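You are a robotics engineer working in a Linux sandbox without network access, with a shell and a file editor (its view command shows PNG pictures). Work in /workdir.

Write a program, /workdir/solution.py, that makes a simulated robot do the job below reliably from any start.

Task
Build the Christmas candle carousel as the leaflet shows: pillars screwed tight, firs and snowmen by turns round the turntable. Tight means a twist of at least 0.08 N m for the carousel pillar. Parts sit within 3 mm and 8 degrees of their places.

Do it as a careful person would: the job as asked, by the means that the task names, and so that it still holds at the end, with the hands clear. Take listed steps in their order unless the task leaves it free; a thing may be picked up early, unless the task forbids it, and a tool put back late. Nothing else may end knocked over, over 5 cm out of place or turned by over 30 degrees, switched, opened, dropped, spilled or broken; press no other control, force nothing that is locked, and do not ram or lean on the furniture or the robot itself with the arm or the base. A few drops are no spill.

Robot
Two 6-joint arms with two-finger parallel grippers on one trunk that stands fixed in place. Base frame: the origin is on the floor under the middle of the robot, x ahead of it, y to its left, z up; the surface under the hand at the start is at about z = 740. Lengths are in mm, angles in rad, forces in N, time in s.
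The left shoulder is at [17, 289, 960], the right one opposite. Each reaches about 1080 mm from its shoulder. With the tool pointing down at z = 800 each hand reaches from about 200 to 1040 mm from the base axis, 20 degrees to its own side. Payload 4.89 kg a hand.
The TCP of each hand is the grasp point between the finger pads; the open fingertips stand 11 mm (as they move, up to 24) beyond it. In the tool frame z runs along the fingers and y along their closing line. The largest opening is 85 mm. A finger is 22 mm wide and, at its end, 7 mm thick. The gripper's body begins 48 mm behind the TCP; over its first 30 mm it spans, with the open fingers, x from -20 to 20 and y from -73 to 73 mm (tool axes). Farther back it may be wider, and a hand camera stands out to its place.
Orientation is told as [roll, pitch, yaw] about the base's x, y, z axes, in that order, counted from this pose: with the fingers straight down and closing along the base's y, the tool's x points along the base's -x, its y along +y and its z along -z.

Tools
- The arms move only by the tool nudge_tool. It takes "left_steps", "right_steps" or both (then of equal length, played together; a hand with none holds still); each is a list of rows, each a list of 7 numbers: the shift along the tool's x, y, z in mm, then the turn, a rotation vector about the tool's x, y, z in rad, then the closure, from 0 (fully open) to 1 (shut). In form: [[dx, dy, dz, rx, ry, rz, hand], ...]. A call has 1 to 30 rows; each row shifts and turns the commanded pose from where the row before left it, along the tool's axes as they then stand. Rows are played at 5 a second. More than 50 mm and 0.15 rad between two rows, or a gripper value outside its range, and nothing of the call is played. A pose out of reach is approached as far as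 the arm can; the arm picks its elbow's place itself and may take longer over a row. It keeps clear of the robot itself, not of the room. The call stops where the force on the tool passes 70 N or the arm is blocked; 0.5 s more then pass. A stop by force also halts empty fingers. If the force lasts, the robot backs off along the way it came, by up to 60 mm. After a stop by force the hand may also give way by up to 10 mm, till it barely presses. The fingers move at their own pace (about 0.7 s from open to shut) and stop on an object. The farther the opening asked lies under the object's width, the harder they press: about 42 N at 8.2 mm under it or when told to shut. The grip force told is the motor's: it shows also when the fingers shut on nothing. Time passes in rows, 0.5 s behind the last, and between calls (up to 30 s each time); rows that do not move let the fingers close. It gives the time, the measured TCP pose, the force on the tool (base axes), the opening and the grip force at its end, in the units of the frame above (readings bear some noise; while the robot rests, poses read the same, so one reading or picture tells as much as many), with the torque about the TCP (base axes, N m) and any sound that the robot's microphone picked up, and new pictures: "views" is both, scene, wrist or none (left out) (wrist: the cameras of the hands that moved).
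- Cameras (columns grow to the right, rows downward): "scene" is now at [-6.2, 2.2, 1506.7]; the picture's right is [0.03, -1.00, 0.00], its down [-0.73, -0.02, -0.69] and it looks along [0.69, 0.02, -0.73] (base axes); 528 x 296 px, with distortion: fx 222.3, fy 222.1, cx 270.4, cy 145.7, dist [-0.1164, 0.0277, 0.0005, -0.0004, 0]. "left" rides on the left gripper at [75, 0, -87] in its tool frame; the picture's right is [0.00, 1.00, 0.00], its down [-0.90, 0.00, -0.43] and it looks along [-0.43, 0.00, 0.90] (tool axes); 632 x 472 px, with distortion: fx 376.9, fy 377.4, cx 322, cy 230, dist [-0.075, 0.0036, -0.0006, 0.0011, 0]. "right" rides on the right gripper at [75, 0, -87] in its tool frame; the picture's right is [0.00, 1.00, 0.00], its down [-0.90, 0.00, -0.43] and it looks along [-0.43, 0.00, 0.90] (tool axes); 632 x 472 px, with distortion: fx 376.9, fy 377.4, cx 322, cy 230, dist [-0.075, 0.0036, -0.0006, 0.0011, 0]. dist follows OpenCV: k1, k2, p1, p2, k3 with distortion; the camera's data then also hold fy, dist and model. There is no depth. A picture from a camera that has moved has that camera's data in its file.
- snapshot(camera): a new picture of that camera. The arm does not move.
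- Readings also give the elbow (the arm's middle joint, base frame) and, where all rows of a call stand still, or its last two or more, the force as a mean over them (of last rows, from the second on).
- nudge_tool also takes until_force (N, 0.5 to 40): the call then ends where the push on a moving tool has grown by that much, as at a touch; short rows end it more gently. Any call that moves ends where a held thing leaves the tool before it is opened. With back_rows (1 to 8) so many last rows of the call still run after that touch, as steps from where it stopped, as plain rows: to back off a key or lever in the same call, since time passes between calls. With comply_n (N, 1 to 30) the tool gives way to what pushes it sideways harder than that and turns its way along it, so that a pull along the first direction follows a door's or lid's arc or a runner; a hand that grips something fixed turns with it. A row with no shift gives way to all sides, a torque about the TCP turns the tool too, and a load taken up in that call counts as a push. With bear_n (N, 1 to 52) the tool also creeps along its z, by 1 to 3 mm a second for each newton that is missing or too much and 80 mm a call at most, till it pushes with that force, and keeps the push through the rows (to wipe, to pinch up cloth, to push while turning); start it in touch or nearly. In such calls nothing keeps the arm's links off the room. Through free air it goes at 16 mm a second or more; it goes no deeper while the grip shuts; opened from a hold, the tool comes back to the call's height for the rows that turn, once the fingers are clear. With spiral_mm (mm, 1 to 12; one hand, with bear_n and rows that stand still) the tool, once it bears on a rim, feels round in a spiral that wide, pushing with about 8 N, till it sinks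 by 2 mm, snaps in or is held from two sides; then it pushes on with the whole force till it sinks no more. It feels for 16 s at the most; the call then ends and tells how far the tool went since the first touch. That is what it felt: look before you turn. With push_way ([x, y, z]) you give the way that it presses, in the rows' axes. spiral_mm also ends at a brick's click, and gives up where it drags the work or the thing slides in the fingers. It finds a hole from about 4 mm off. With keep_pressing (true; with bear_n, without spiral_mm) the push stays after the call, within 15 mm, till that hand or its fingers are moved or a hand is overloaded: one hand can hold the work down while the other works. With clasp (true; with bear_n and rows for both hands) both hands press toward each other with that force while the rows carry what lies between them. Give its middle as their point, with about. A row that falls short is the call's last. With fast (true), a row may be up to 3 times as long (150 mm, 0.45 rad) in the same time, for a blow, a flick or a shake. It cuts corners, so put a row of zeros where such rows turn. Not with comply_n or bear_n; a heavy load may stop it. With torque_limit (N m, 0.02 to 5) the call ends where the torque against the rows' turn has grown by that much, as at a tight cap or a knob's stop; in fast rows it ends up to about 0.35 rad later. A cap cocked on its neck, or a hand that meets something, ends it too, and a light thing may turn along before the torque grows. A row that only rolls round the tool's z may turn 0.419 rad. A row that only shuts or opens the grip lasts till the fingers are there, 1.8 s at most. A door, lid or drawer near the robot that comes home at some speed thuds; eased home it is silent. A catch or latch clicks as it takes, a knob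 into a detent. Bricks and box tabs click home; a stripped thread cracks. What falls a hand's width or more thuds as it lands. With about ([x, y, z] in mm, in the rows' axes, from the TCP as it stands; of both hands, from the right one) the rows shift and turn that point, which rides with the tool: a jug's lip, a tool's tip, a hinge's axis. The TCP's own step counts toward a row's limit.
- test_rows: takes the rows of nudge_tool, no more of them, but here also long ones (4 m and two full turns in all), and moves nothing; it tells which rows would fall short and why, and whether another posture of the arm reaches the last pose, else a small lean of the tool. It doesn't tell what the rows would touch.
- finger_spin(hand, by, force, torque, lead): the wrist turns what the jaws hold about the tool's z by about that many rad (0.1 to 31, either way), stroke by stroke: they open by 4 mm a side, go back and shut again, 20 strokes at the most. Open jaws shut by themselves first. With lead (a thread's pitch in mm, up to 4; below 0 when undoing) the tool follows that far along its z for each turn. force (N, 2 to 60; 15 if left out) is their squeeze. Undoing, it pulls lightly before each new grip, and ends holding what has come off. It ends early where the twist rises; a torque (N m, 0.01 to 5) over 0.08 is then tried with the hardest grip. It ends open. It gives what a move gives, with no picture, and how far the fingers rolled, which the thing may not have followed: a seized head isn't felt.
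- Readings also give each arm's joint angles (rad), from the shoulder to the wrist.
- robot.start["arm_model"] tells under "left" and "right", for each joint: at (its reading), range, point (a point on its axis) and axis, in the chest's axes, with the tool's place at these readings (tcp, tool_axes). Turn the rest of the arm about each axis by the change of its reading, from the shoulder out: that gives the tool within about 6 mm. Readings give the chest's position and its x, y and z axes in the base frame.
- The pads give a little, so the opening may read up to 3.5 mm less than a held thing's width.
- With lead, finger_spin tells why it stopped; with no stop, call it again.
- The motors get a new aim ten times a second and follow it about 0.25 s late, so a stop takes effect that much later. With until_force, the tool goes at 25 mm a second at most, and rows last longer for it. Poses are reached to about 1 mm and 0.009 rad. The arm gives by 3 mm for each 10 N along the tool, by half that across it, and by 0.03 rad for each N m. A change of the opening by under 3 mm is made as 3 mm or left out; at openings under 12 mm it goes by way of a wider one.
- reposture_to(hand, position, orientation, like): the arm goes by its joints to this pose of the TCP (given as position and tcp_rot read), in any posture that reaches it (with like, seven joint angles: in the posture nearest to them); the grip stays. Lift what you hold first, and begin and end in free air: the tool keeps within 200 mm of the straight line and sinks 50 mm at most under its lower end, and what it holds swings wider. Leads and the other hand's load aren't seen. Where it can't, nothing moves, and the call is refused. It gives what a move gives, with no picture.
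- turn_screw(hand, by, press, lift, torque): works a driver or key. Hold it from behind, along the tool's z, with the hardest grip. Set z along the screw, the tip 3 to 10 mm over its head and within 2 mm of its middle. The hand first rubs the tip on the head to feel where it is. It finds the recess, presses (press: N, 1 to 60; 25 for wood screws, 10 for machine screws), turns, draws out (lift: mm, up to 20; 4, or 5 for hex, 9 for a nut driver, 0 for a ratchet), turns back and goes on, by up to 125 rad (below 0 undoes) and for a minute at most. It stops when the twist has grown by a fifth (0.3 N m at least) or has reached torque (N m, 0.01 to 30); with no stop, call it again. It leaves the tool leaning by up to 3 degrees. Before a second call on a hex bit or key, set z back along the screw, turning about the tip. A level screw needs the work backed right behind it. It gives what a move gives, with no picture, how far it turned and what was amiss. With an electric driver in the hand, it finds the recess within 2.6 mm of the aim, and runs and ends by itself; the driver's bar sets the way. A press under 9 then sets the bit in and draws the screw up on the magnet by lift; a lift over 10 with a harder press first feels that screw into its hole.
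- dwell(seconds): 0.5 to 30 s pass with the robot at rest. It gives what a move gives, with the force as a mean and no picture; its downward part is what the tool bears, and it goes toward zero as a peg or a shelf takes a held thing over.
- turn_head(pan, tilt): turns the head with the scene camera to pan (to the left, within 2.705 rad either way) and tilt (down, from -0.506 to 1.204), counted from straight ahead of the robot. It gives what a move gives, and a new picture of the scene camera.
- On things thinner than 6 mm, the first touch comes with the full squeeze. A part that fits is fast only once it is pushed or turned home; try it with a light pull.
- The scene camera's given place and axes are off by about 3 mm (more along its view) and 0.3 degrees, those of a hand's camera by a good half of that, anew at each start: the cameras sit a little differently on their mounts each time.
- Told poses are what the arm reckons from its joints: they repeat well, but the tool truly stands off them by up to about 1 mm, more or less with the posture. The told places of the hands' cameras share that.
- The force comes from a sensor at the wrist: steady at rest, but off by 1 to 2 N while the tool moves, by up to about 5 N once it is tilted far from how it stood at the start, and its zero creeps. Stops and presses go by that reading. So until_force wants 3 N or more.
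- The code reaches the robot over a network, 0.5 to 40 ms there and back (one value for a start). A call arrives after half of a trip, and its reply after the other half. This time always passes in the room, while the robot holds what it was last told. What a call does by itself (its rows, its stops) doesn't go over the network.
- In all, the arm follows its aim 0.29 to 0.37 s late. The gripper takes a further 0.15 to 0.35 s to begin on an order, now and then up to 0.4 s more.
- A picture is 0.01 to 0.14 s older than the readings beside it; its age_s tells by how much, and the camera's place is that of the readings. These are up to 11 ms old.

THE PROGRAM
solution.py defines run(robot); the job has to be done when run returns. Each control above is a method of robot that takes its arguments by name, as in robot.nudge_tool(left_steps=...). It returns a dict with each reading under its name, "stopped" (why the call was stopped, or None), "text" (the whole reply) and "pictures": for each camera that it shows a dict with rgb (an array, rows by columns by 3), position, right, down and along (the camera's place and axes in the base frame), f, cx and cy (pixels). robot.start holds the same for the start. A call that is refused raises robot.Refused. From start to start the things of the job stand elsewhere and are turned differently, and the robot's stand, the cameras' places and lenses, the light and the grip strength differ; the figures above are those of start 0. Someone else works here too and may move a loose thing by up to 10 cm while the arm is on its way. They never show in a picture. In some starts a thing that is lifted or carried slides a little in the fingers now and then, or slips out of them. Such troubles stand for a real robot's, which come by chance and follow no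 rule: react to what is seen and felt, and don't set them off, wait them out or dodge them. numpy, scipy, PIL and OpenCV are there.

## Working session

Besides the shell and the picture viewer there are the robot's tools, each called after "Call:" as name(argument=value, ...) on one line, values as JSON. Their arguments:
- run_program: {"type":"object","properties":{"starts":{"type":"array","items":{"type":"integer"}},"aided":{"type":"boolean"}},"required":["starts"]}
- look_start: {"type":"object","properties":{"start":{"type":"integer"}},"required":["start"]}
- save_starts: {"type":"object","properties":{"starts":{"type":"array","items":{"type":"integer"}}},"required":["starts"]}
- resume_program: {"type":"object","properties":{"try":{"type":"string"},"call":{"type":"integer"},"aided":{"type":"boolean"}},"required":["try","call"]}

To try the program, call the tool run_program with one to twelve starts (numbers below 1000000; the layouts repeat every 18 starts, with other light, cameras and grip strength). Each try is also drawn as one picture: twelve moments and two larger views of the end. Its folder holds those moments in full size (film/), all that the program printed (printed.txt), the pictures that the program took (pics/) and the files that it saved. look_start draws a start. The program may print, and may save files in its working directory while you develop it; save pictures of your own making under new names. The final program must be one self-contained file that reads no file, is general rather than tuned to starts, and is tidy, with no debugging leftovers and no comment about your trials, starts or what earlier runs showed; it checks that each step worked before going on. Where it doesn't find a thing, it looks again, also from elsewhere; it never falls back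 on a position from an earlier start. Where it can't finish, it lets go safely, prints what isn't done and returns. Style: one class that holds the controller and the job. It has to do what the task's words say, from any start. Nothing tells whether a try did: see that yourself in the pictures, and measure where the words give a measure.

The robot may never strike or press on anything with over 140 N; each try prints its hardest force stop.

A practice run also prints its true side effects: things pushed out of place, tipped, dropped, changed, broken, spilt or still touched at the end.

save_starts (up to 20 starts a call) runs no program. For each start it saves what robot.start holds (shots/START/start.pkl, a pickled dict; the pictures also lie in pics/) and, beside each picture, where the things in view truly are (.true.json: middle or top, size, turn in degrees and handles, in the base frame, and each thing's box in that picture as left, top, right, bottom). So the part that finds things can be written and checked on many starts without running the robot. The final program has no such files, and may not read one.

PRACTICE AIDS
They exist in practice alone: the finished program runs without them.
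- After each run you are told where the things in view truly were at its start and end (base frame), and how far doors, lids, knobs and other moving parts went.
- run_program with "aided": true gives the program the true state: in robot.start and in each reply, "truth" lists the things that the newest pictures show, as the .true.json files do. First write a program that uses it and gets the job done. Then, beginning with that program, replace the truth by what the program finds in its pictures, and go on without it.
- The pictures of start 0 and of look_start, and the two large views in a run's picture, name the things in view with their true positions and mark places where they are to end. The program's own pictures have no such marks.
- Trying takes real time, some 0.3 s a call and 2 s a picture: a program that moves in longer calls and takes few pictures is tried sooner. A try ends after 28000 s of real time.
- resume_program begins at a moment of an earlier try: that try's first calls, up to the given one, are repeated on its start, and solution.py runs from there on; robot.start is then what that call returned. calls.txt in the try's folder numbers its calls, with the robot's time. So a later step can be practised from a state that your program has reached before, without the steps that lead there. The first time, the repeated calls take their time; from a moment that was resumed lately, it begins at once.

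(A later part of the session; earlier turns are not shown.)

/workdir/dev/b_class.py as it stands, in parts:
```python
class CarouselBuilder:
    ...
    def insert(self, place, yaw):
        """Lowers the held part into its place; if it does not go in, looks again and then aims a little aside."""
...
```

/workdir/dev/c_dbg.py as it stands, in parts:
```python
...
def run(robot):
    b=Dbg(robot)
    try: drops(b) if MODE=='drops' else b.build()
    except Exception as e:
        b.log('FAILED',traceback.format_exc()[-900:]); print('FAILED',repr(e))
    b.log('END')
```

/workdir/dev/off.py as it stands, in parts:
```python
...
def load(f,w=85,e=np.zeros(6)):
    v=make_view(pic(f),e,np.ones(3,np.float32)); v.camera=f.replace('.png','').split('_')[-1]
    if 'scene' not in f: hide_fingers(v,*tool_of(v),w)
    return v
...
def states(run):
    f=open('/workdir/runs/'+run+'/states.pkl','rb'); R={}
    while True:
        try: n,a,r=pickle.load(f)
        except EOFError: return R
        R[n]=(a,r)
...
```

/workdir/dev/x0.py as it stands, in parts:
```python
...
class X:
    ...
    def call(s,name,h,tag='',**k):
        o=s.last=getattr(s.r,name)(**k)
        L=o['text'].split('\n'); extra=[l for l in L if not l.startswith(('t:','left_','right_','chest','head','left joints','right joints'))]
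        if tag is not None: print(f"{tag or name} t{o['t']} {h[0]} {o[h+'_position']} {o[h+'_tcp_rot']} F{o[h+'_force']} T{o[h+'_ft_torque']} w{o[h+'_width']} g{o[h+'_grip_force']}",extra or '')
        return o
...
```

```bash
cd /workdir && cat dev/lg.sh; cat dev/c_dbg.py; wc -l runs/025_start148/log.txt runs/025_start161/log.txt runs/025_start159/log.txt 2>/dev/null; ls runs/025_start148 | head -20
```

```text
awk -v a=$2 -v b=$3 '$1>=a && $1<=b' /workdir/runs/$1/log.txt | grep -v "!! \['hardest press" | sed "s/'out': //; s/'no': /n/; s/'cup': /c/; s/'nc': /n/; s/  */ /g" | cut -c1-${4:-170}


import json, time, traceback, pickle, copy, sys
LATE=0.1
INJECT={'pillar':.4,'turntable':.8,'bridge':.5,'fan':.5,'finial':.3,'candle':.15,'fir':.15,'snowman':.15}      # chance that the debug harness lets a carried part fall
MOST_INJECTED=4
MODE='full'
class Dbg(CarouselBuilder):
    LIMIT=12
    def __init__(s,robot):
        super().__init__(robot); s.f=open('log.txt','w'); s.depth=0; s.truth=[]; s.n=0; s.all=[]; s.bad=0; s.npic=0; s.g=open('pics.jsonl','w'); s.states=open('states.pkl','wb'); s.why=''
        s.rng=np.random.default_rng(int(abs(robot.start['pictures']['scene']['rgb'].astype(int).sum()))); s.injected=0; s.kinds=[]; s.inj_ok=False
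        class P:
            def __getattr__(_,name):
                fn=getattr(robot,name)
                if name in('start','Refused'): return fn
                def call(**k):
                    o=fn(**k); s.n+=1
                    if o.get('truth') and name=='snapshot':
                        s.truth=o['truth']; s.all=(s.all+[s.truth])[-8:]
                    if name=='snapshot':
                        why=[]; fr=sys._getframe(2)
                        while fr and len(why)<5:
                            if fr.f_code.co_name not in why and fr.f_code.co_name not in('<listcomp>','g'): why.append(fr.f_code.co_name)
                            fr=fr.f_back
                        s.npic+=1
                        print(json.dumps(dict(n=s.n,t=s.readings['t'],why=why[0],whys=why,cam=k['camera'],w=s.readings.get(k['camera']+'_width'),held=s.held and s.held.kind,truth=o.get('truth'))),file=s.g,flush=True)
                        pickle.dump((s.n,{a:b for a,b in vars(s).items() if a in('opening','mount','gains','front','base','loose','mounted','held','places','clutter','failures','base_drawn')},{a:b for a,b in s.readings.items() if a not in('pictures','text','truth')}),s.states); s.states.flush()
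                    extra=[l for l in o['text'].split('\n') if not l.startswith(('t:','left_','right_','chest','head','left joints','right joints')) and name!='snapshot' and l and 'changed by as much' not in l and 'torque grew' not in l and not l.startswith(('hardest press','stops so far'))]
                    extra=[l for l in extra if not l.startswith(('bear_n','spiral','feeling'))] if 'bear_n' in k else extra
                    if extra: s.log('!!',str(extra)[:260],*([s.held.kind,'from',s.held.origin,'at',np.array(o[s.held.hand+'_position'])] if s.held else []))
                    return o
                return call
        s.robot=P()
    def log(s,*a):
        print(f'{s.n:4d} {s.readings["t"]:6.1f}','  '*s.depth,*[np.round(x,1 if isinstance(x,np.ndarray) else 2).tolist() if isinstance(x,(np.ndarray,float,np.floating)) else x for x in a],file=s.f,flush=True)
    def true(s,p,wide=False):
        T=[t for tr in (s.all[-3:][::-1] if wide else [s.truth]) for t in tr if p.kind in t['name']]
        if not T: return ''
        mid=placed(p,RINGS[p.kind][-1,0,2]/2*UP); t=min(T,key=lambda t:length(np.array(t['centre'])-mid))
        return f"true d{np.round(np.array(t['centre'])-mid,1).tolist()} z{t['foot_top_z'][0]} tilt{t['tilt']} yaw{t['yaw']}"
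    def sight(s,v,p):
        a=p.foot.copy(); LAST.clear()
        try: super().sight(v,p)
        finally: s.log('sight',p.kind,p.foot,'moved',p.foot-a,LAST,s.true(p))
    def sight_base(s,v):
        a=s.base.foot.copy(); y=yaw_of(s.base); LAST.clear()
        try: return super().sight_base(v)
        finally: s.log('base',s.base.foot,np.degrees(yaw_of(s.base)),'moved',s.base.foot-a,np.degrees(yaw_of(s.base)-y),LAST)
    def sight_carried(s,v,*k):
        LAST.clear()
        try: return super().sight_carried(v,*k)
        finally: s.log('held',s.held.kind,'d',s.carried().foot-s.carried(s.held.as_taken).foot,'w',s.readings[s.held.hand+'_width'],LAST,s.true(s.carried()))
    def sight_turntable(s,v):
        t=s.turntable(); y=yaw_of(t); LAST.clear()
        try: super().sight_turntable(v)
        finally: s.log('sockets',np.degrees(wrap(yaw_of(t)-y)),np.degrees(yaw_of(t)),LAST,s.true(t))
    def settle(s,h,point,it):
        n=s.n; super().settle(h,point,it); p,A=s.tool(h); s.log('settle',s.n-n,point-p-A@it)
    def sink(s,h,spec):
        super().sink(h,spec); s.log('sink',s.held.kind,s.height(),'seat',spec.seat,'entry',spec.entry)
    def push_down(s,h,rows,**k):
        a=s.carried().foot; super().push_down(h,rows,**k); s.log('feel' if 'spiral_mm' in k else 'push',s.held.kind,s.height(),s.carried().foot-a)
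    def twist(s,sw,angle,pace,**k):
        f=s.readings[sw.hand+'_force'][2]; r=super().twist(sw,angle,pace,**k)
        if angle>0: s.log('twist',angle,r,'press',f,s.readings[sw.hand+'_ft_torque'][2])
        return r
    def torque(s,h):
        r=super().torque(h); s.log('torque',r); return r
    def plan(s,*a):
        t=time.time(); r=super().plan(*a); r and s.log('plan',a[1].kind,r.take[:3],'tight'*(r.spare<10),'across'*abs(r.grip.across),'bank%.1f'%r.grip.bank if r.grip.bank else '',r and (r.hand,r.grip.tilt,r.grip.height,r.grip.offset,round(float(r.worth),1),np.round([*r.take[3:],*r.put[3:]],2).tolist()),time.time()-t); return r
    def plan_sweep(s,*a):
        r=super().plan_sweep(*a); s.log('sweep',r.hand,r.grip.tilt,r.low,r.high); return r
    def take_stock(s,v):
        r=super().take_stock(v)
        def err(p): return int(min([length(np.array(t['centre'][:2])-placed(p,RINGS[p.kind][-1,0,2]/2*UP)[:2]) for T in s.all for t in T if p.kind in t['name']],default=-1))
        s.log('stock',len(v),r,' '.join(f'{p.kind[:4]}({p.foot[0]:.0f},{p.foot[1]:.0f},{p.foot[2]:.0f})e{err(p)}' for p in s.loose if err(p)>6 or p.foot[2]>741),len(s.clutter),'lacking',s.lacking())
        pickle.dump((s.table,s.room),open('room.pkl','wb')); return r
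    def calibrate(s,h):
        LAST.clear(); r=super().calibrate(h); s.log('calib',h,s.mount[h][:3],s.mount[h][3:]*1e3,s.base.foot,LAST); return r
    def search(s,v,kind):
        T={t['name']:t for tr in s.all for t in tr if kind in t['name']}
        s.log('search',kind,[(np.round(t['centre']).astype(int).tolist(),t['tilt']) for t in T.values()]); t=time.time(); s.depth+=1
        try: return super().search(v,kind)
        finally: s.depth-=1
    def identify(s,kind,spot):
        FREE.clear(); r=super().identify(kind,spot); p=FREE[-1]
        s.log('identify',kind,spot,r,'mid',middle_of(p),'lean',np.degrees(lean_of(p)),'bearing',np.degrees(bearing(long_axis(p))),'sup',p.support,s.true(p,True)); return r
    def in_place(s,v,p):
        LAST.clear(); r=super().in_place(v,p)
        if r<0.55: s.log('in_place',p.kind,float(r),LAST,s.true(p,True))
        return r
    def move_clear(s,hand,goal):
        if s.held and s.held.hand==hand and s.inj_ok:
            s.inj_ok=False
            g=within_reach(hand,unwound(hand,goal))[0]; load=balls_of(s.held)
            st=s.route(hand,s.pose(hand),g,s.readings[hand+'_width'],np.vstack([load,load-np.r_[LONGEST_SLIDE*s.tool(hand)[1][2],0]]))
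            if st is not None:
                P=np.vstack([leg(hand,a,b,15,.135) for a,b in zip(st,st[1:]) if length(a-b)>1e-3]); k=s.rng.integers(max(1,int(LATE*len(P))),len(P))
                s.play(hand,s.steps_through(hand,P[:k])); c=s.carried(); s.log('INJECT',c.kind,c.foot); s.injected+=1; s.kinds.append(c.kind)
                s.held=None; s.set_opening(hand,s.readings[hand+'_width']+12); s.play(hand,[np.zeros(6)]*3); s.set_opening(hand,0)
                raise Setback('the %s slipped out'%c.kind)
        return super().move_clear(hand,goal)
    def mount_part(s,part,place,plan):
        s.inj_ok=s.injected<MOST_INJECTED and part.kind not in s.kinds and s.rng.random()<INJECT.get(part.kind,0)
        try: return super().mount_part(part,place,plan)
        finally: s.inj_ok=False
def step(name):
    def g(s,*a):
        s.log('STEP',name,getattr(a[0][0] if isinstance(a[0],list) else a[0],'kind','') if a else ''); s.depth+=1
        try: return getattr(CarouselBuilder,name)(s,*a)
        except Setback as e:
            if not hasattr(e,'told'):
                e.told=True; s.log('SETBACK',e); s.bad+=1
                if s.bad>=s.LIMIT+s.injected: raise RuntimeError('too many setbacks')
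            raise
        except ValueError as e:
            if not hasattr(e,'told'): e.told=True; s.log('SETBACK VALUEERROR',traceback.format_exc()[-700:])
            raise
        finally: s.depth-=1
    setattr(Dbg,name,g)
for n in('survey','fill','tidy','screw_tight','inspect','restand','relay','present','stand_back','free_hands','draw_base_nearer','make_room'): step(n)
LAST={}; FREE=[]
def spy(name):
    fn=globals()[name]
    def g(*a,**k):
        r=fn(*a,**k)
        if name=='fit_freely': FREE.append(r); return r
        LAST[name[4:7]]=max(round(float(r.support),2),LAST.get(name[4:7],0))
        if hasattr(r,'shown'): LAST['n'+name[4]]=int(r.shown)
        return r
    globals()[name]=g
for n in('fit_outline','fit_cups','fit_sockets','fit_freely'): spy(n)
def drops(b):
    b.survey(); b.places=b.list_places()
    for kind in b.rng.permutation(['pillar','candle','fir','snowman','finial','turntable','candle','pillar','bridge'])[:MOST_INJECTED]:
        for attempt in range(4):
            try:
                if attempt: b.free_hands(); b.survey()
                else:
                    part=[p for p in b.loose if p.kind==kind and stands(p)][0]
                    goal=[b.seat_of(q) for q in b.places if q.kind==('candle' if kind in('fir','snowman') else kind)][0]; goal.kind=kind
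                    plan=b.plan(b.takes(part,'mount',False),goal,10)
                    if not plan: break
                    b.log('STEP drop',kind); b.take(part,plan); b.inj_ok=True
                    b.travel(plan.hand,raised(plan.put,60+b.rng.random()*60))
                for p in list(b.loose):
                    if not stands(p) or length(balls_of(p)[:,:2]-b.base.foot[:2]).min()<85: b.tidy([p])
                for p in list(b.loose):
                    if not stands(p): b.tidy([p])
                break
            except Setback as e:
                if not hasattr(e,'told'): b.log('SETBACK',e)
            except IndexError: break
    b.stand_back()
def run(robot):
    b=Dbg(robot)
    try: drops(b) if MODE=='drops' else b.build()
    except Exception as e:
        b.log('FAILED',traceback.format_exc()[-900:]); print('FAILED',repr(e))
    b.log('END')
  428 runs/025_start148/log.txt
  513 runs/025_start161/log.txt
  173 runs/025_start159/log.txt
 1114 total
calls.txt
film
film.png
log.txt
pics
pics.jsonl
printed.txt
room.pkl
solution.py
states.pkl
```

```bash
cd /workdir && grep -n "INJECT\|SETBACK\|STEP \(tidy\|restand\|relay\|make_room\)\|identify\|sight finial\|plan finial" runs/025_start148/log.txt | tail -70 | cut -c1-210
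```

```text
297: 608 1191.1      STEP make_room finial
298: 608 1191.1      STEP restand finial
299: 608 1191.1      STEP relay finial
300: 608 1191.1        plan finial [822.6, 71.3, 769.0] tight  bank0.4 ('left', 0.9, 12, 0, 4.5, [2.15, -0.67, 0.4, -3.14, -0.67, 0.0]) 0.03
301: 608 1191.1        plan finial [560.0, 75.0, 768.3]    ('left', 0.65, 12, 0, 19.4, [-3.14, -0.92, 0.0, -0.39, 0.65, 0.0]) 0.93
302: 612 1204.1        sight finial [827.4, 49.7, 750.7] moved [0.0, 0.0, 0.0] {'out': 0.16, 'no': 22} true d[-0.6, -0.7, -0.7] z736.0 tilt90 yaw-148.0
303: 612 1204.1        SETBACK the finial is not where it was seen
311: 643 1263.3      identify finial [821.5, 57.2, 749.9] True mid [819.4, 61.9, 750.7] lean 90.0 bearing 123.14 sup 0.81 true d[-0.4, -0.8, -0.7] z736.0 tilt90 yaw-148.0
313: 643 1263.3    STEP tidy finial
314: 643 1263.3      STEP restand finial
315: 643 1263.3      STEP relay finial
316: 643 1263.3      STEP make_room finial
317: 643 1263.3      STEP restand finial
318: 643 1263.3      STEP relay finial
319: 643 1263.3        plan finial [822.5, 71.4, 769.1] tight  bank0.4 ('left', 0.9, 12, 0, 4.4, [2.15, -0.67, 0.4, -3.14, -0.67, 0.0]) 0.01
320: 643 1263.3        plan finial [560.0, 75.0, 768.3]    ('right', 0.65, 12, 0, 19.4, [3.14, -0.92, 0.0, 0.39, 0.65, 0.0]) 0.29
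321: 647 1275.9        sight finial [827.3, 49.8, 750.7] moved [0.0, 0.0, 0.0] {'out': 0.0, 'no': 0} true d[-0.4, -0.8, -0.7] z736.0 tilt90 yaw-148.0
322: 647 1275.9        SETBACK the finial is not where it was seen
330: 678 1333.7      identify finial [821.6, 57.4, 750.1] True mid [819.5, 62.0, 750.8] lean 90.0 bearing 124.59 sup 0.85 true d[-0.5, -0.9, -0.8] z736.0 tilt90 yaw-148.0
332: 678 1333.7    STEP tidy finial
333: 678 1333.7      STEP restand finial
334: 678 1333.7      STEP relay finial
335: 678 1333.7      STEP make_room finial
336: 678 1333.7      STEP restand finial
337: 678 1333.7      STEP relay finial
338: 678 1333.7        plan finial [822.3, 71.6, 769.1] tight  bank0.4 ('left', 0.9, 12, 0, 5.2, [2.17, -0.67, 0.4, -3.14, -0.67, 0.0]) 0.02
339: 678 1333.7        plan finial [560.0, 75.0, 768.3]    ('right', 0.65, 12, 0, 19.7, [3.14, -0.92, 0.0, 0.52, 0.65, 0.0]) 0.42
340: 682 1347.5        sight finial [827.6, 50.1, 750.8] moved [0.0, 0.0, 0.0] {'out': 0.0, 'no': 0} true d[-0.5, -0.9, -0.8] z736.0 tilt90 yaw-148.0
341: 682 1347.5        SETBACK the finial is not where it was seen
349: 713 1405.5      identify finial [820.7, 57.6, 750.5] True mid [819.1, 62.0, 750.6] lean 90.0 bearing 125.63 sup 0.81 true d[-0.2, -0.9, -0.6] z736.0 tilt90 yaw-148.0
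351: 713 1405.5    STEP tidy finial
352: 713 1405.5      STEP restand finial
353: 713 1405.5      STEP relay finial
354: 713 1405.5      STEP make_room finial
355: 713 1405.5      STEP restand finial
356: 713 1405.5      STEP relay finial
357: 713 1405.5        plan finial [821.8, 71.6, 769.0] tight  bank0.4 ('left', 0.9, 12, 0, -2.0, [2.19, -0.67, 0.4, -3.14, -0.67, 0.0]) 0.01
358: 713 1405.5        plan finial [560.0, 75.0, 768.3]    ('right', 0.65, 12, 0, 16.0, [3.14, -0.92, 0.0, 0.39, 0.65, 0.0]) 0.28
359: 717 1417.9        sight finial [827.5, 50.3, 750.6] moved [0.0, 0.0, 0.0] {'out': 0.0, 'no': 0} true d[-0.2, -0.9, -0.6] z736.0 tilt90 yaw-148.0
360: 717 1417.9        SETBACK the finial is not where it was seen
368: 748 1476.3      identify finial [820.6, 57.6, 751.1] True mid [819.5, 61.7, 750.5] lean 90.0 bearing 123.09 sup 0.84 true d[-0.5, -0.7, -0.5] z736.0 tilt90 yaw-148.0
370: 748 1476.3    STEP tidy finial
371: 748 1476.3      STEP restand finial
372: 748 1476.3      STEP relay finial
373: 748 1476.3      STEP make_room finial
374: 748 1476.3      STEP restand finial
375: 748 1476.3      STEP relay finial
376: 748 1476.3        plan finial [822.5, 71.3, 768.9] tight  bank0.4 ('left', 0.9, 12, 0, -2.7, [2.15, -0.67, 0.4, -3.14, -0.67, 0.0]) 0.03
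377: 748 1476.3        plan finial [560.0, 62.5, 768.3]    ('right', 0.65, 12, 0, 15.9, [3.14, -0.92, 0.0, 0.52, 0.65, 0.0]) 0.68
378: 752 1489.3        sight finial [827.3, 49.7, 750.5] moved [0.0, 0.0, 0.0] {'out': 0.0, 'no': 4} true d[-0.5, -0.7, -0.5] z736.0 tilt90 yaw-148.0
379: 752 1489.3        SETBACK the finial is not where it was seen
387: 783 1548.5      identify finial [821.2, 58.0, 751.2] True mid [818.3, 62.7, 751.8] lean 64.3 bearing 137.97 sup 0.62 true d[0.7, -1.7, -1.8] z736.0 tilt90 yaw-148.0
389: 783 1548.5    STEP tidy finial
390: 783 1548.5      STEP restand finial
391: 783 1548.5      STEP relay finial
392: 783 1548.5        plan finial [823.6, 54.5, 771.3]  across bank0.4 ('right', 0.6, np.float64(14.35), 0, -1.5, [0.84, 0.6, 0.45, 1.57, 0.6, 0.45]) 0.01
393: 783 1548.5        plan finial [592.6, -2.5, 775.1]    ('right', -0.95, 12, 0, 19.4, [-0.0, 0.17, 0.0, 2.09, -0.95, 0.0]) 0.1
394: 787 1561.2        sight finial [828.4, 53.5, 745.6] moved [0.5, -0.6, 0.0] {'out': 0.58, 'no': 102} true d[1.1, 0.0, -1.8] z736.0 tilt90 yaw-148.0
396: 792 1570.8        SETBACK the fingers did not close on the finial
404: 824 1630.7      identify finial [820.4, 80.3, 751.8] True mid [818.2, 84.8, 751.3] lean 147.15 bearing 139.21 sup 0.63 true d[-0.2, -1.7, -1.3] z740.0 tilt90 yaw37.0
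406: 824 1630.7    STEP tidy finial
407: 824 1630.7      STEP restand finial
408: 824 1630.7      STEP relay finial
409: 824 1630.7      STEP make_room finial
410: 824 1630.7      STEP restand finial
411: 824 1630.7      STEP relay finial
412: 824 1630.7      STEP make_room finial
413: 824 1630.7        STEP restand candle
423: 847 1683.8    INJECT candle [573.2, 105.7, 926.4]
425: 850 1687.6    SETBACK the candle slipped out
```

```bash
cd /workdir && grep "INJECT\|SETBACK\|STEP \(tidy\|draw\)\|identify\|!!" runs/025_start161/log.txt | cut -c1-230 | head -60
```

```text
  42   86.2    INJECT pillar [878.4, 125.2, 804.4]
  45   90.0    SETBACK the pillar slipped out
  46   90.0    !! ['stopped in row 4 (left hand): the held thing left the tool; the commanded pose is now the measured one']
  46   91.2    SETBACK the left hand was stopped on its way
  71  137.3      identify pillar [884.7, 167.4, 837.1] True mid [884.5, 167.8, 837.6] lean 0.0 bearing 0.0 sup 0.9 true d[-0.5, -1.8, -0.3] z762.0 tilt0 yaw-110.0
  71  137.3  STEP tidy pillar
1180 1454.1    INJECT turntable [973.5, 35.6, 815.0]
1183 1458.2    SETBACK the turntable slipped out
1215 1516.1    identify turntable [982.5, 35.0, 833.8] True mid [990.4, 25.3, 842.1] lean 13.2 bearing -33.8 sup 0.92 true d[-0.6, -2.2, -0.1] z736.0 tilt13 yaw-80.0
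1215 1516.1  STEP tidy turntable
1228 1550.8  STEP tidy turntable
1228 1550.8    SETBACK no grip picks up the fallen turntable
1260 1608.7    identify turntable [982.5, 32.5, 833.8] True mid [990.3, 25.2, 842.1] lean 13.23 bearing -33.68 sup 0.92 true d[-0.5, -2.1, -0.1] z736.0 tilt13 yaw-80.0
1260 1608.7  STEP tidy turntable
1260 1608.7    SETBACK no grip picks up the fallen turntable
1290 1663.1    identify turntable [982.5, 32.5, 833.8] True mid [990.2, 25.3, 842.2] lean 13.25 bearing -33.79 sup 0.92 true d[-0.4, -2.2, -0.2] z736.0 tilt13 yaw-80.0
1290 1663.1  STEP tidy turntable
1290 1663.1    SETBACK no grip picks up the fallen turntable
1320 1716.6    identify turntable [982.5, 32.5, 833.8] True mid [990.3, 25.3, 842.1] lean 13.24 bearing -33.65 sup 0.92 true d[-0.5, -2.2, -0.1] z736.0 tilt13 yaw-80.0
1320 1716.6  STEP tidy turntable
1320 1716.6    SETBACK no grip picks up the fallen turntable
1350 1771.1    identify turntable [982.5, 32.5, 833.8] True mid [990.2, 25.2, 842.4] lean 13.24 bearing -33.77 sup 0.92 true d[-0.4, -2.1, -0.4] z736.0 tilt13 yaw-80.0
1350 1771.1  STEP tidy turntable
1350 1771.1    SETBACK no grip picks up the fallen turntable
1380 1825.1    identify turntable [982.5, 32.5, 833.8] True mid [990.3, 25.3, 842.1] lean 13.22 bearing -33.71 sup 0.91 true d[-0.5, -2.2, -0.1] z736.0 tilt13 yaw-80.0
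1380 1825.1  STEP tidy turntable
1380 1825.1    SETBACK no grip picks up the fallen turntable
1410 1878.4    identify turntable [982.5, 32.5, 833.8] True mid [990.3, 25.3, 842.0] lean 13.18 bearing -33.77 sup 0.93 true d[-0.5, -2.2, -0.0] z736.0 tilt13 yaw-80.0
1410 1878.4  STEP tidy turntable
1410 1878.4    SETBACK no grip picks up the fallen turntable
```

```bash
cd /workdir && sh dev/lg.sh 025_start161 71 330 190 | grep -v "settle\|STEP restand" | head -70; echo ....; grep -c "STEP fill" runs/025_start161/log.txt
```

```text
 71 137.3 identify pillar [884.7, 167.4, 837.1] True mid [884.5, 167.8, 837.6] lean 0.0 bearing 0.0 sup 0.9 true d[-0.5, -1.8, -0.3] z762.0 tilt0 yaw-110.0
 71 137.3 STEP tidy pillar
 71 137.3 STEP screw_tight pillar
 71 137.3 sweep left 0 -2.84 2.56
 75 148.4 sight pillar [884.1, 166.8, 762.0] moved [0.5, -3.1, 0.0] {0.84, n135} true d[-0.1, -0.8, 0.5] z762.0 tilt0 yaw-110.0
 79 158.8 twist 5.4 5.4 press 0.7 -0.01
 84 170.9 twist 5.4 5.4 press 0.2 -0.01
 89 183.2 twist 5.4 5.4 press 0.5 -0.03
 94 194.2 twist 5.4 5.4 press 0.2 0.02
 99 202.9 twist 2.73 2.73 press 0.0 0.01
 102 210.8 twist 1.15 0.84 press 7.1 -0.08
 103 211.8 torque -0.05
 105 214.0 torque 0.0
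 111 221.8 twist 0.5 0.04 press 7.1 -0.08
 112 222.8 torque -0.08
 114 225.0 torque -0.01
 120 231.4 twist 0.5 0.04 press 7.1 -0.07
 121 232.4 torque -0.05
 123 234.7 torque 0.0
 129 241.0 twist 0.5 0.02 press 6.1 -0.09
 130 242.0 torque -0.07
 132 244.2 torque 0.01
 138 250.4 twist 0.5 0.04 press 6.9 -0.08
 139 251.4 torque -0.06
 141 253.7 torque 0.01
 147 260.1 twist 0.5 0.05 press 7.0 -0.09
 148 261.1 torque -0.09
 150 263.4 torque 0.01
 156 269.6 twist 0.5 0.06 press 7.2 -0.06
 157 270.6 torque -0.07
 159 272.8 torque 0.02
 165 279.0 twist 0.5 0.04 press 6.8 -0.08
 166 280.0 torque -0.05
 168 282.2 torque 0.02
 174 288.4 twist 0.5 0.03 press 6.1 -0.07
 175 289.4 torque -0.06
 177 291.9 torque 0.02
 183 298.1 twist 0.5 0.04 press 7.2 -0.08
 184 299.1 torque -0.04
 186 301.3 torque 0.01
 192 307.5 twist 0.5 0.04 press 6.7 -0.07
 193 308.5 torque -0.05
 195 310.7 torque 0.02
 202 319.0 twist 0.5 0.05 press 6.4 -0.07
 203 320.0 torque 0.02
 205 323.1 torque 0.01
 211 329.3 twist 0.5 0.05 press 7.3 -0.07
 212 330.4 torque -0.05
 214 332.4 torque 0.01
 220 341.4 twist 0.5 0.41 press 7.4 -0.08
 221 342.4 torque -0.06
 223 345.1 torque 0.01
 229 354.3 twist 0.5 0.43 press 7.1 -0.09
 230 355.4 torque -0.06
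 232 357.4 torque 0.01
 238 363.8 twist 0.5 0.04 press 6.8 -0.07
 239 364.8 torque -0.05
 241 367.0 torque 0.02
 247 373.2 twist 0.5 0.05 press 7.2 -0.07
 248 374.2 torque -0.08
 250 376.5 torque 0.02
 256 382.7 twist 0.5 0.05 press 7.2 -0.07
 257 383.7 torque -0.04
 259 386.1 torque 0.03
 265 392.4 twist 0.5 0.05 press 7.2 -0.07
 266 393.4 torque -0.03
 268 395.6 torque 0.01
 274 401.7 twist 0.5 0.02 press 7.1 -0.08
 275 402.8 torque -0.05
 277 405.0 torque 0.02
....
3
```

```bash
cd /workdir && cat dev/tw.py; for r in runs/025_start1*; do echo $r $(grep -c "twist 0.5" $r/log.txt); done; python3 dev/tw.py runs/025_start1{45,48,53,59} 2>/dev/null | cut -c1-200 | head -20; sh dev/lg.sh 025_start161 330 1180 190 | grep -v "settle\|STEP restand\|twist 0.5 0.0\|torque" | head -60
```

```text
import sys,re,numpy as np
for r in sys.argv[1:]:
    out=[]; on=False; yaw=None
    for l in open(r+'/log.txt'):
        w=l.split()
        if 'STEP' in l:
            if on: out.append(f'[tilt {tilt} turned {tot:.2f} last {a}/{b} net {" ".join(f"{q-p:.2f}" for p,q in zip(T[::2],T[1::2]))} dyaw {(y-y0+45)%90-45:.0f}]')
            on='screw_tight' in l; tot=0; T=[]; y0=y if on else 0; a=b=0
        m=re.search(r' base \[(.*?)\] (\S+) moved',l)
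        if m: y=float(m[2])
        if on and w[2]=='sweep': tilt=w[4]
        if on and w[2]=='twist': tot+=float(w[4]); a,b=w[4],w[3]
        if on and w[2]=='torque': T.append(float(w[3]))
    print(r[-2:],*out)
runs/025_start144 0
runs/025_start145 1
runs/025_start146 0
runs/025_start148 1
runs/025_start149 0
runs/025_start150 1
runs/025_start151 1
runs/025_start153 0
runs/025_start159 0
runs/025_start161 112
45 [tilt 0 turned 25.18 last 0.84/1.15 net 0.13 dyaw -0] [tilt 0 turned 25.20 last 0.02/0.5 net 0.08 0.11 dyaw -1]
48 [tilt 0 turned 25.20 last 0.86/1.15 net 0.15 dyaw -1] [tilt 0 turned 25.26 last 0.06/0.5 net 0.10 0.11 dyaw -1]
53 [tilt 0 turned 25.22 last 0.89/1.15 net 0.14 dyaw -4] [tilt 0 turned 25.18 last 0.84/1.15 net 0.15 dyaw -1]
59 [tilt 0.45 turned 25.05 last 0.73/0.88 net 0.14 dyaw -2]
 436 576.6 twist 0.5 0.42 press 7.4 -0.08
 445 588.8 twist 0.5 0.39 press 7.0 -0.09
 499 648.0 twist 0.5 0.4 press 7.2 -0.1
 535 689.4 twist 0.5 0.43 press 7.7 -0.08
 571 730.4 twist 0.5 0.4 press 7.8 -0.08
 966 1150.5 twist 0.5 0.41 press 7.8 -0.09
1081 1278.1 base [873.6, 104.4, 740.0] 81.63 moved [0.6, -0.1, 0.0] 0.84 {0.82, n287, c0.99, n149}
1081 1278.1 STEP fill pillar
1081 1278.1 plan pillar [958.5, 212.7, 867.3] ('left', 0.3, 122.5, 0, 22.8, [-0.13, 0.3, 0.0, -0.26, 0.3, 0.0]) 0.06
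1084 1282.5 sight pillar [962.2, 210.6, 740.0] moved [2.2, -1.9, 0.0] {0.87, n194} true d[-0.2, -1.6, -0.5] z740.0 tilt0 yaw-97.0
1089 1290.2 held pillar d [-0.1, 0.5, 0.2] w 23.5 {0.83, n234} true d[-0.1, -1.6, -0.0] z778.0 tilt1 yaw-97.0
1091 1294.9 held pillar d [-0.1, -0.1, -0.1] w 23.5 {0.71, n233} true d[-0.2, -1.3, 0.2] z793.0 tilt0 yaw-104.0
1091 1294.9 base [873.5, 104.2, 739.9] 81.73 moved [-0.1, -0.2, -0.1] 0.11 {0.82, n228, c1.0, n112}
1093 1301.2 sink pillar 21.9 seat 22 entry 30
1096 1304.3 base [873.2, 104.5, 740.0] 81.66 moved [-0.2, 0.3, 0.1] -0.07 {0.84, n206, c0.99, n101}
1096 1304.3 STEP screw_tight pillar
1096 1304.3 sweep left 0 -2.99 2.41
1099 1311.8 sight pillar [862.6, 38.6, 762.0] moved [-1.1, -0.6, 0.0] {0.76, n133} true d[0.4, -1.6, 0.5] z762.0 tilt0 yaw-104.0
1104 1322.3 twist 5.4 5.4 press 0.6 0.02
1109 1332.7 twist 5.4 5.4 press 0.4 0.04
1114 1342.8 twist 5.4 5.41 press 0.6 0.03
1119 1353.1 twist 5.4 5.4 press 0.4 0.03
1124 1362.2 twist 2.72 2.73 press 0.9 0.04
1127 1372.5 twist 1.15 1.0 press 5.6 -0.07
1136 1385.5 twist 0.5 0.19 press 6.1 -0.1
1145 1396.4 twist 0.5 0.2 press 7.8 -0.05
1154 1407.2 twist 0.5 0.19 press 7.5 -0.07
1163 1418.2 twist 0.5 0.18 press 6.6 -0.08
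1170 1430.4 base [874.9, 105.2, 739.9] 79.32 moved [1.2, -1.3, -0.1] 0.26 {0.78, n277, c1.0, n160}
1170 1430.4 STEP fill turntable
1170 1430.4 plan turntable [914.7, -137.9, 916.1] ('right', 0.6, 172, 0, 21.4, [0.13, 0.6, 0.0, 0.39, 0.6, 0.0]) 0.04
1174 1441.6 sight turntable [916.0, -138.2, 740.0] moved [-1.5, -0.7, 0.0] {0.76, n263, 'soc': 0.03} true d[-1.0, -1.8, 0.1] z740.0 tilt0 yaw-90.0
1179 1449.0 held turntable d [-0.6, 1.0, -0.1] w 4.8 {0.76, n295} true d[-1.3, -0.5, 0.2] z778.0 tilt0 yaw-90.0
1180 1454.1 INJECT turntable [973.5, 35.6, 815.0]
```

```bash
cd /workdir && sh dev/lg.sh 025_start161 0 71 170 | head -30; cat runs/025_start161/printed.txt | tail -12; sed -n 100,116p runs/025_start161/calls.txt | cut -c1-200
```

```text
 0 0.0 STEP free_hands 
 0 0.0 STEP survey 
 20 28.6 stock 8 True 1601 lacking []
 26 42.7 calib right [0.5, -0.2, -3.9] [-1.0, 1.1, -0.2] [869.8, 60.0, 740.1] {c0.99, n480}
 26 42.7 stock 11 True 1620 lacking []
 33 63.3 calib left [0.1, 0.4, -1.7] [-0.0, 1.3, 1.8] [870.2, 61.1, 739.9] {c0.98, n480}
 33 63.3 stock 14 True 1629 lacking []
 33 63.3 STEP fill pillar
 33 63.3 plan pillar [831.8, 197.6, 867.4] ('left', 0.15, 122.5, 0, 23.3, [-0.13, 0.15, 0.0, -0.13, 0.15, 0.0]) 0.2
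 36 75.3 sight pillar [835.4, 199.5, 740.0] moved [2.9, 2.0, 0.0] {0.86, n167} true d[-0.4, -1.5, -0.5] z740.0 tilt0 yaw-110.0
 38 80.0 settle 0 [-0.1, -0.3, 0.4]
 41 83.0 held pillar d [0.1, -0.6, -0.8] w 23.2 {0.67, n190} true d[-0.1, -1.3, 0.5] z778.0 tilt1 yaw-110.0
 42 86.2 INJECT pillar [878.4, 125.2, 804.4]
 45 90.0 SETBACK the pillar slipped out
 45 90.0 STEP free_hands 
 45 90.0 STEP survey 
 46 90.0 !! ['stopped in row 4 (left hand): the held thing left the tool; the commanded pose is now the measured one']
 46 91.2 SETBACK the left hand was stopped on its way
 46 91.2 STEP free_hands 
 46 91.2 STEP survey 
 64 116.3 stock 8 True 1613 lacking ['pillar']
 64 116.3 search pillar [([962, 209, 814], 0)]
 71 137.3 identify pillar [884.7, 167.4, 837.1] True mid [884.5, 167.8, 837.6] lean 0.0 bearing 0.0 sup 0.9 true d[-0.5, -1.8, -0.3] z762.0 tilt0 yaw-110.0
 71 137.3 STEP tidy pillar
 71 137.3 STEP screw_tight pillar
 71 137.3 sweep left 0 -2.84 2.56
Setback: the pillar slipped out
Setback: the left hand was stopped on its way
Setback: the turntable slipped out
Setback: no grip picks up the fallen turntable
Setback: no grip picks up the fallen turntable
Setback: no grip picks up the fallen turntable
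Setback: no grip picks up the fallen turntable
Setback: no grip picks up the fallen turntable
Setback: no grip picks up the fallen turntable
Setback: no grip picks up the fallen turntable
Not done: turntable, snowman, fir, snowman, fir, candle, candle, candle, candle, bridge, finial, finial, fan
100 203.9 s nudge_tool
101 204.9 s nudge_tool
102 210.8 s nudge_tool
103 211.8 s dwell
104 213.0 s nudge_tool
105 214.0 s dwell
106 216.4 s nudge_tool
107 217.5 s nudge_tool
108 218.7 s nudge_tool
109 219.7 s nudge_tool
110 220.8 s nudge_tool
111 221.8 s nudge_tool
112 222.8 s dwell
113 224.0 s nudge_tool
114 225.0 s dwell
115 225.9 s nudge_tool
116 226.9 s nudge_tool
```

```bash
cd /workdir && cat > /tmp/gf.py <<'E'
import sys,pickle,numpy as np,glob
sys.path.insert(0,'dev')
from types import SimpleNamespace
for r in sorted(glob.glob('runs/02[345]_start*')):
    G={'left':[], 'right':[]}
    with open(r+'/states.pkl','rb') as f:
        try:
            while True:
                n,st,rd=pickle.load(f)
                if st['held'] is not None and st['held'].kind=='pillar':
                    h=st['held'].hand; G[h].append(rd[h+'_grip_force'])
        except EOFError: pass
    print(r[5:], {h:np.round(np.median(v),1) for h,v in G.items() if v}, end=' ')
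    import subprocess
    print(subprocess.run(['python3','dev/tw.py',r],capture_output=True,text=True).stdout.strip()[3:].replace('turned','').replace('last','')[:130])
E
python3 /tmp/gf.py
```

```text
023_start126 {'left': np.float64(21.9)} [tilt 0  25.19  0.86/1.15 net 0.13 dyaw -1] [tilt 0  25.27  0.94/1.15 net 0.14 dyaw -3]
023_start127 {'left': np.float64(38.6)} [tilt 0  25.19  0.87/1.15 net 0.15 dyaw -2] [tilt 0  25.15  0.04/0.5 net 0.02 0.14 dyaw -1]
023_start128 {'left': np.float64(32.7)} [tilt 0  25.17  0.05/0.5 net 0.05 0.13 dyaw -0] [tilt 0  25.18  0.85/1.15 net 0.13 dyaw -1]
023_start129 {'left': np.float64(21.8)} [tilt 0  25.22  0.9/1.15 net 0.14 dyaw -4] [tilt 0  25.31  0.96/1.15 net 0.14 dyaw -0]
023_start130 {'left': np.float64(45.0)} [tilt 0  25.15  0.81/1.15 net 0.12 dyaw 0] [tilt 0  25.16  0.84/1.16 net 0.14 dyaw -2]
023_start131 {'left': np.float64(37.0)} [tilt 0  25.18  0.85/1.15 net 0.15 dyaw -1] [tilt 0  25.16  0.01/0.5 net 0.05 0.12 dyaw -1]
023_start132 {'left': np.float64(19.7)} [tilt 0  25.20  0.87/1.15 net 0.11 dyaw -2] [tilt 0  25.21  0.88/1.16 net 0.12 dyaw -1]
023_start133 {'left': np.float64(35.6)} [tilt 0  25.22  0.04/0.5 net 0.02 0.14 dyaw -3] [tilt 0  25.17  0.83/1.15 net 0.14 dyaw -2]
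023_start134 {'left': np.float64(28.0)} [tilt 0.6  25.11  0.09/0.5 net 0.08 0.13 dyaw -1] [tilt 0  25.17  0.84/1.15 net 0.13 dyaw 0]
023_start135 {'left': np.float64(21.5)} [tilt 0  25.16  0.82/1.15 net 0.14 dyaw -2] [tilt 0  25.14  0.81/1.15 net 0.13 dyaw -0]
024_start136 {'left': np.float64(41.8)} [tilt 0  25.25  0.05/0.5 net -0.12 0.12 dyaw -3] [tilt 0  25.12  0.8/1.16 net 0.15 dyaw 0]
024_start137 {'left': np.float64(24.6)} [tilt 0.3  25.28  0.31/0.51 net -0.07 0.11 dyaw -3] [tilt 0  25.12  0.79/1.15 net 0.12 dyaw 0]
024_start138 {'left': np.float64(19.8)} [tilt 0  25.16  0.83/1.16 net 0.16 dyaw -0] [tilt 0  25.23  0.89/1.15 net 0.12 dyaw -1]
024_start139 {'left': np.float64(41.8)} [tilt 0.3  25.29  0.96/1.15 net 0.15 dyaw -8] [tilt 0  25.12  0.8/1.15 net 0.14 dyaw -0]
024_start140 {'left': np.float64(31.7)} [tilt 0  25.15  0.82/1.15 net 0.14 dyaw -1] [tilt 0  25.15  0.83/1.15 net 0.15 dyaw -0]
024_start141 {'left': np.float64(21.8)} [tilt 0.45  26.15  0.04/0.5 net 0.07 0.00 0.10 0.07 0.07 0.09 0.06 0.04 0.06 0.10 0.06 0.10 0.05 0.00 0.11 dyaw -1] [tilt 0  25.38
024_start142 {'left': np.float64(37.9)} [tilt 0.3  25.10  0.02/0.5 net 0.09 0.13 dyaw 5] [tilt 0  25.17  0.83/1.15 net 0.14 dyaw 0]
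024_start143 {'left': np.float64(29.8)} [tilt 0  25.15  0.82/1.15 net 0.11 dyaw -0] [tilt 0.3  25.21  0.87/1.14 net 0.15 dyaw 1]
024_start147 {'left': np.float64(35.6)} [tilt 0  25.13  0.8/1.16 net 0.14 dyaw -1] [tilt 0  25.09  0.75/1.15 net 0.13 dyaw 0]
024_start152 {'left': np.float64(37.8)} [tilt 0.45  25.01  0.33/0.81 net -0.03 0.15 dyaw -0] [tilt 0  25.18  0.86/1.15 net 0.14 dyaw -1]
025_start144 {'left': np.float64(41.8)} [tilt 0  25.28  0.94/1.15 net 0.16 dyaw -8] [tilt 0  25.19  0.85/1.15 net 0.15 dyaw -1]
025_start145 {'left': np.float64(31.7)} [tilt 0  25.18  0.84/1.15 net 0.13 dyaw -0] [tilt 0  25.20  0.02/0.5 net 0.08 0.11 dyaw -1]
025_start146 {'left': np.float64(41.1)} [tilt 0  25.18  0.85/1.15 net 0.16 dyaw -2] [tilt 0  25.16  0.82/1.14 net 0.15 dyaw 0]
025_start148 {'left': np.float64(29.9)} [tilt 0  25.20  0.86/1.15 net 0.15 dyaw -1] [tilt 0  25.26  0.06/0.5 net 0.10 0.11 dyaw -1]
025_start149 {'left': np.float64(31.9)} [tilt 0  25.18  0.85/1.15 net 0.13 dyaw -1] [tilt 0  25.18  0.84/1.15 net 0.16 dyaw -3]
025_start150 {'left': np.float64(37.8)} [tilt 0  25.12  0.79/1.15 net 0.16 dyaw 2] [tilt 0  25.27  0.01/0.5 net 0.09 0.13 dyaw -6]
025_start151 {'left': np.float64(38.7)} [tilt 0  25.26  0.03/0.5 net 0.03 0.14 dyaw -5] [tilt 0  25.17  0.83/1.15 net 0.15 dyaw -0]
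025_start153 {'left': np.float64(40.8)} [tilt 0  25.22  0.89/1.15 net 0.14 dyaw -4] [tilt 0  25.18  0.84/1.15 net 0.15 dyaw -1]
025_start159 {'left': np.float64(43.9)} [tilt 0.45  25.05  0.73/0.88 net 0.14 dyaw -2]
025_start161 {'left': np.float64(19.5)} 
```

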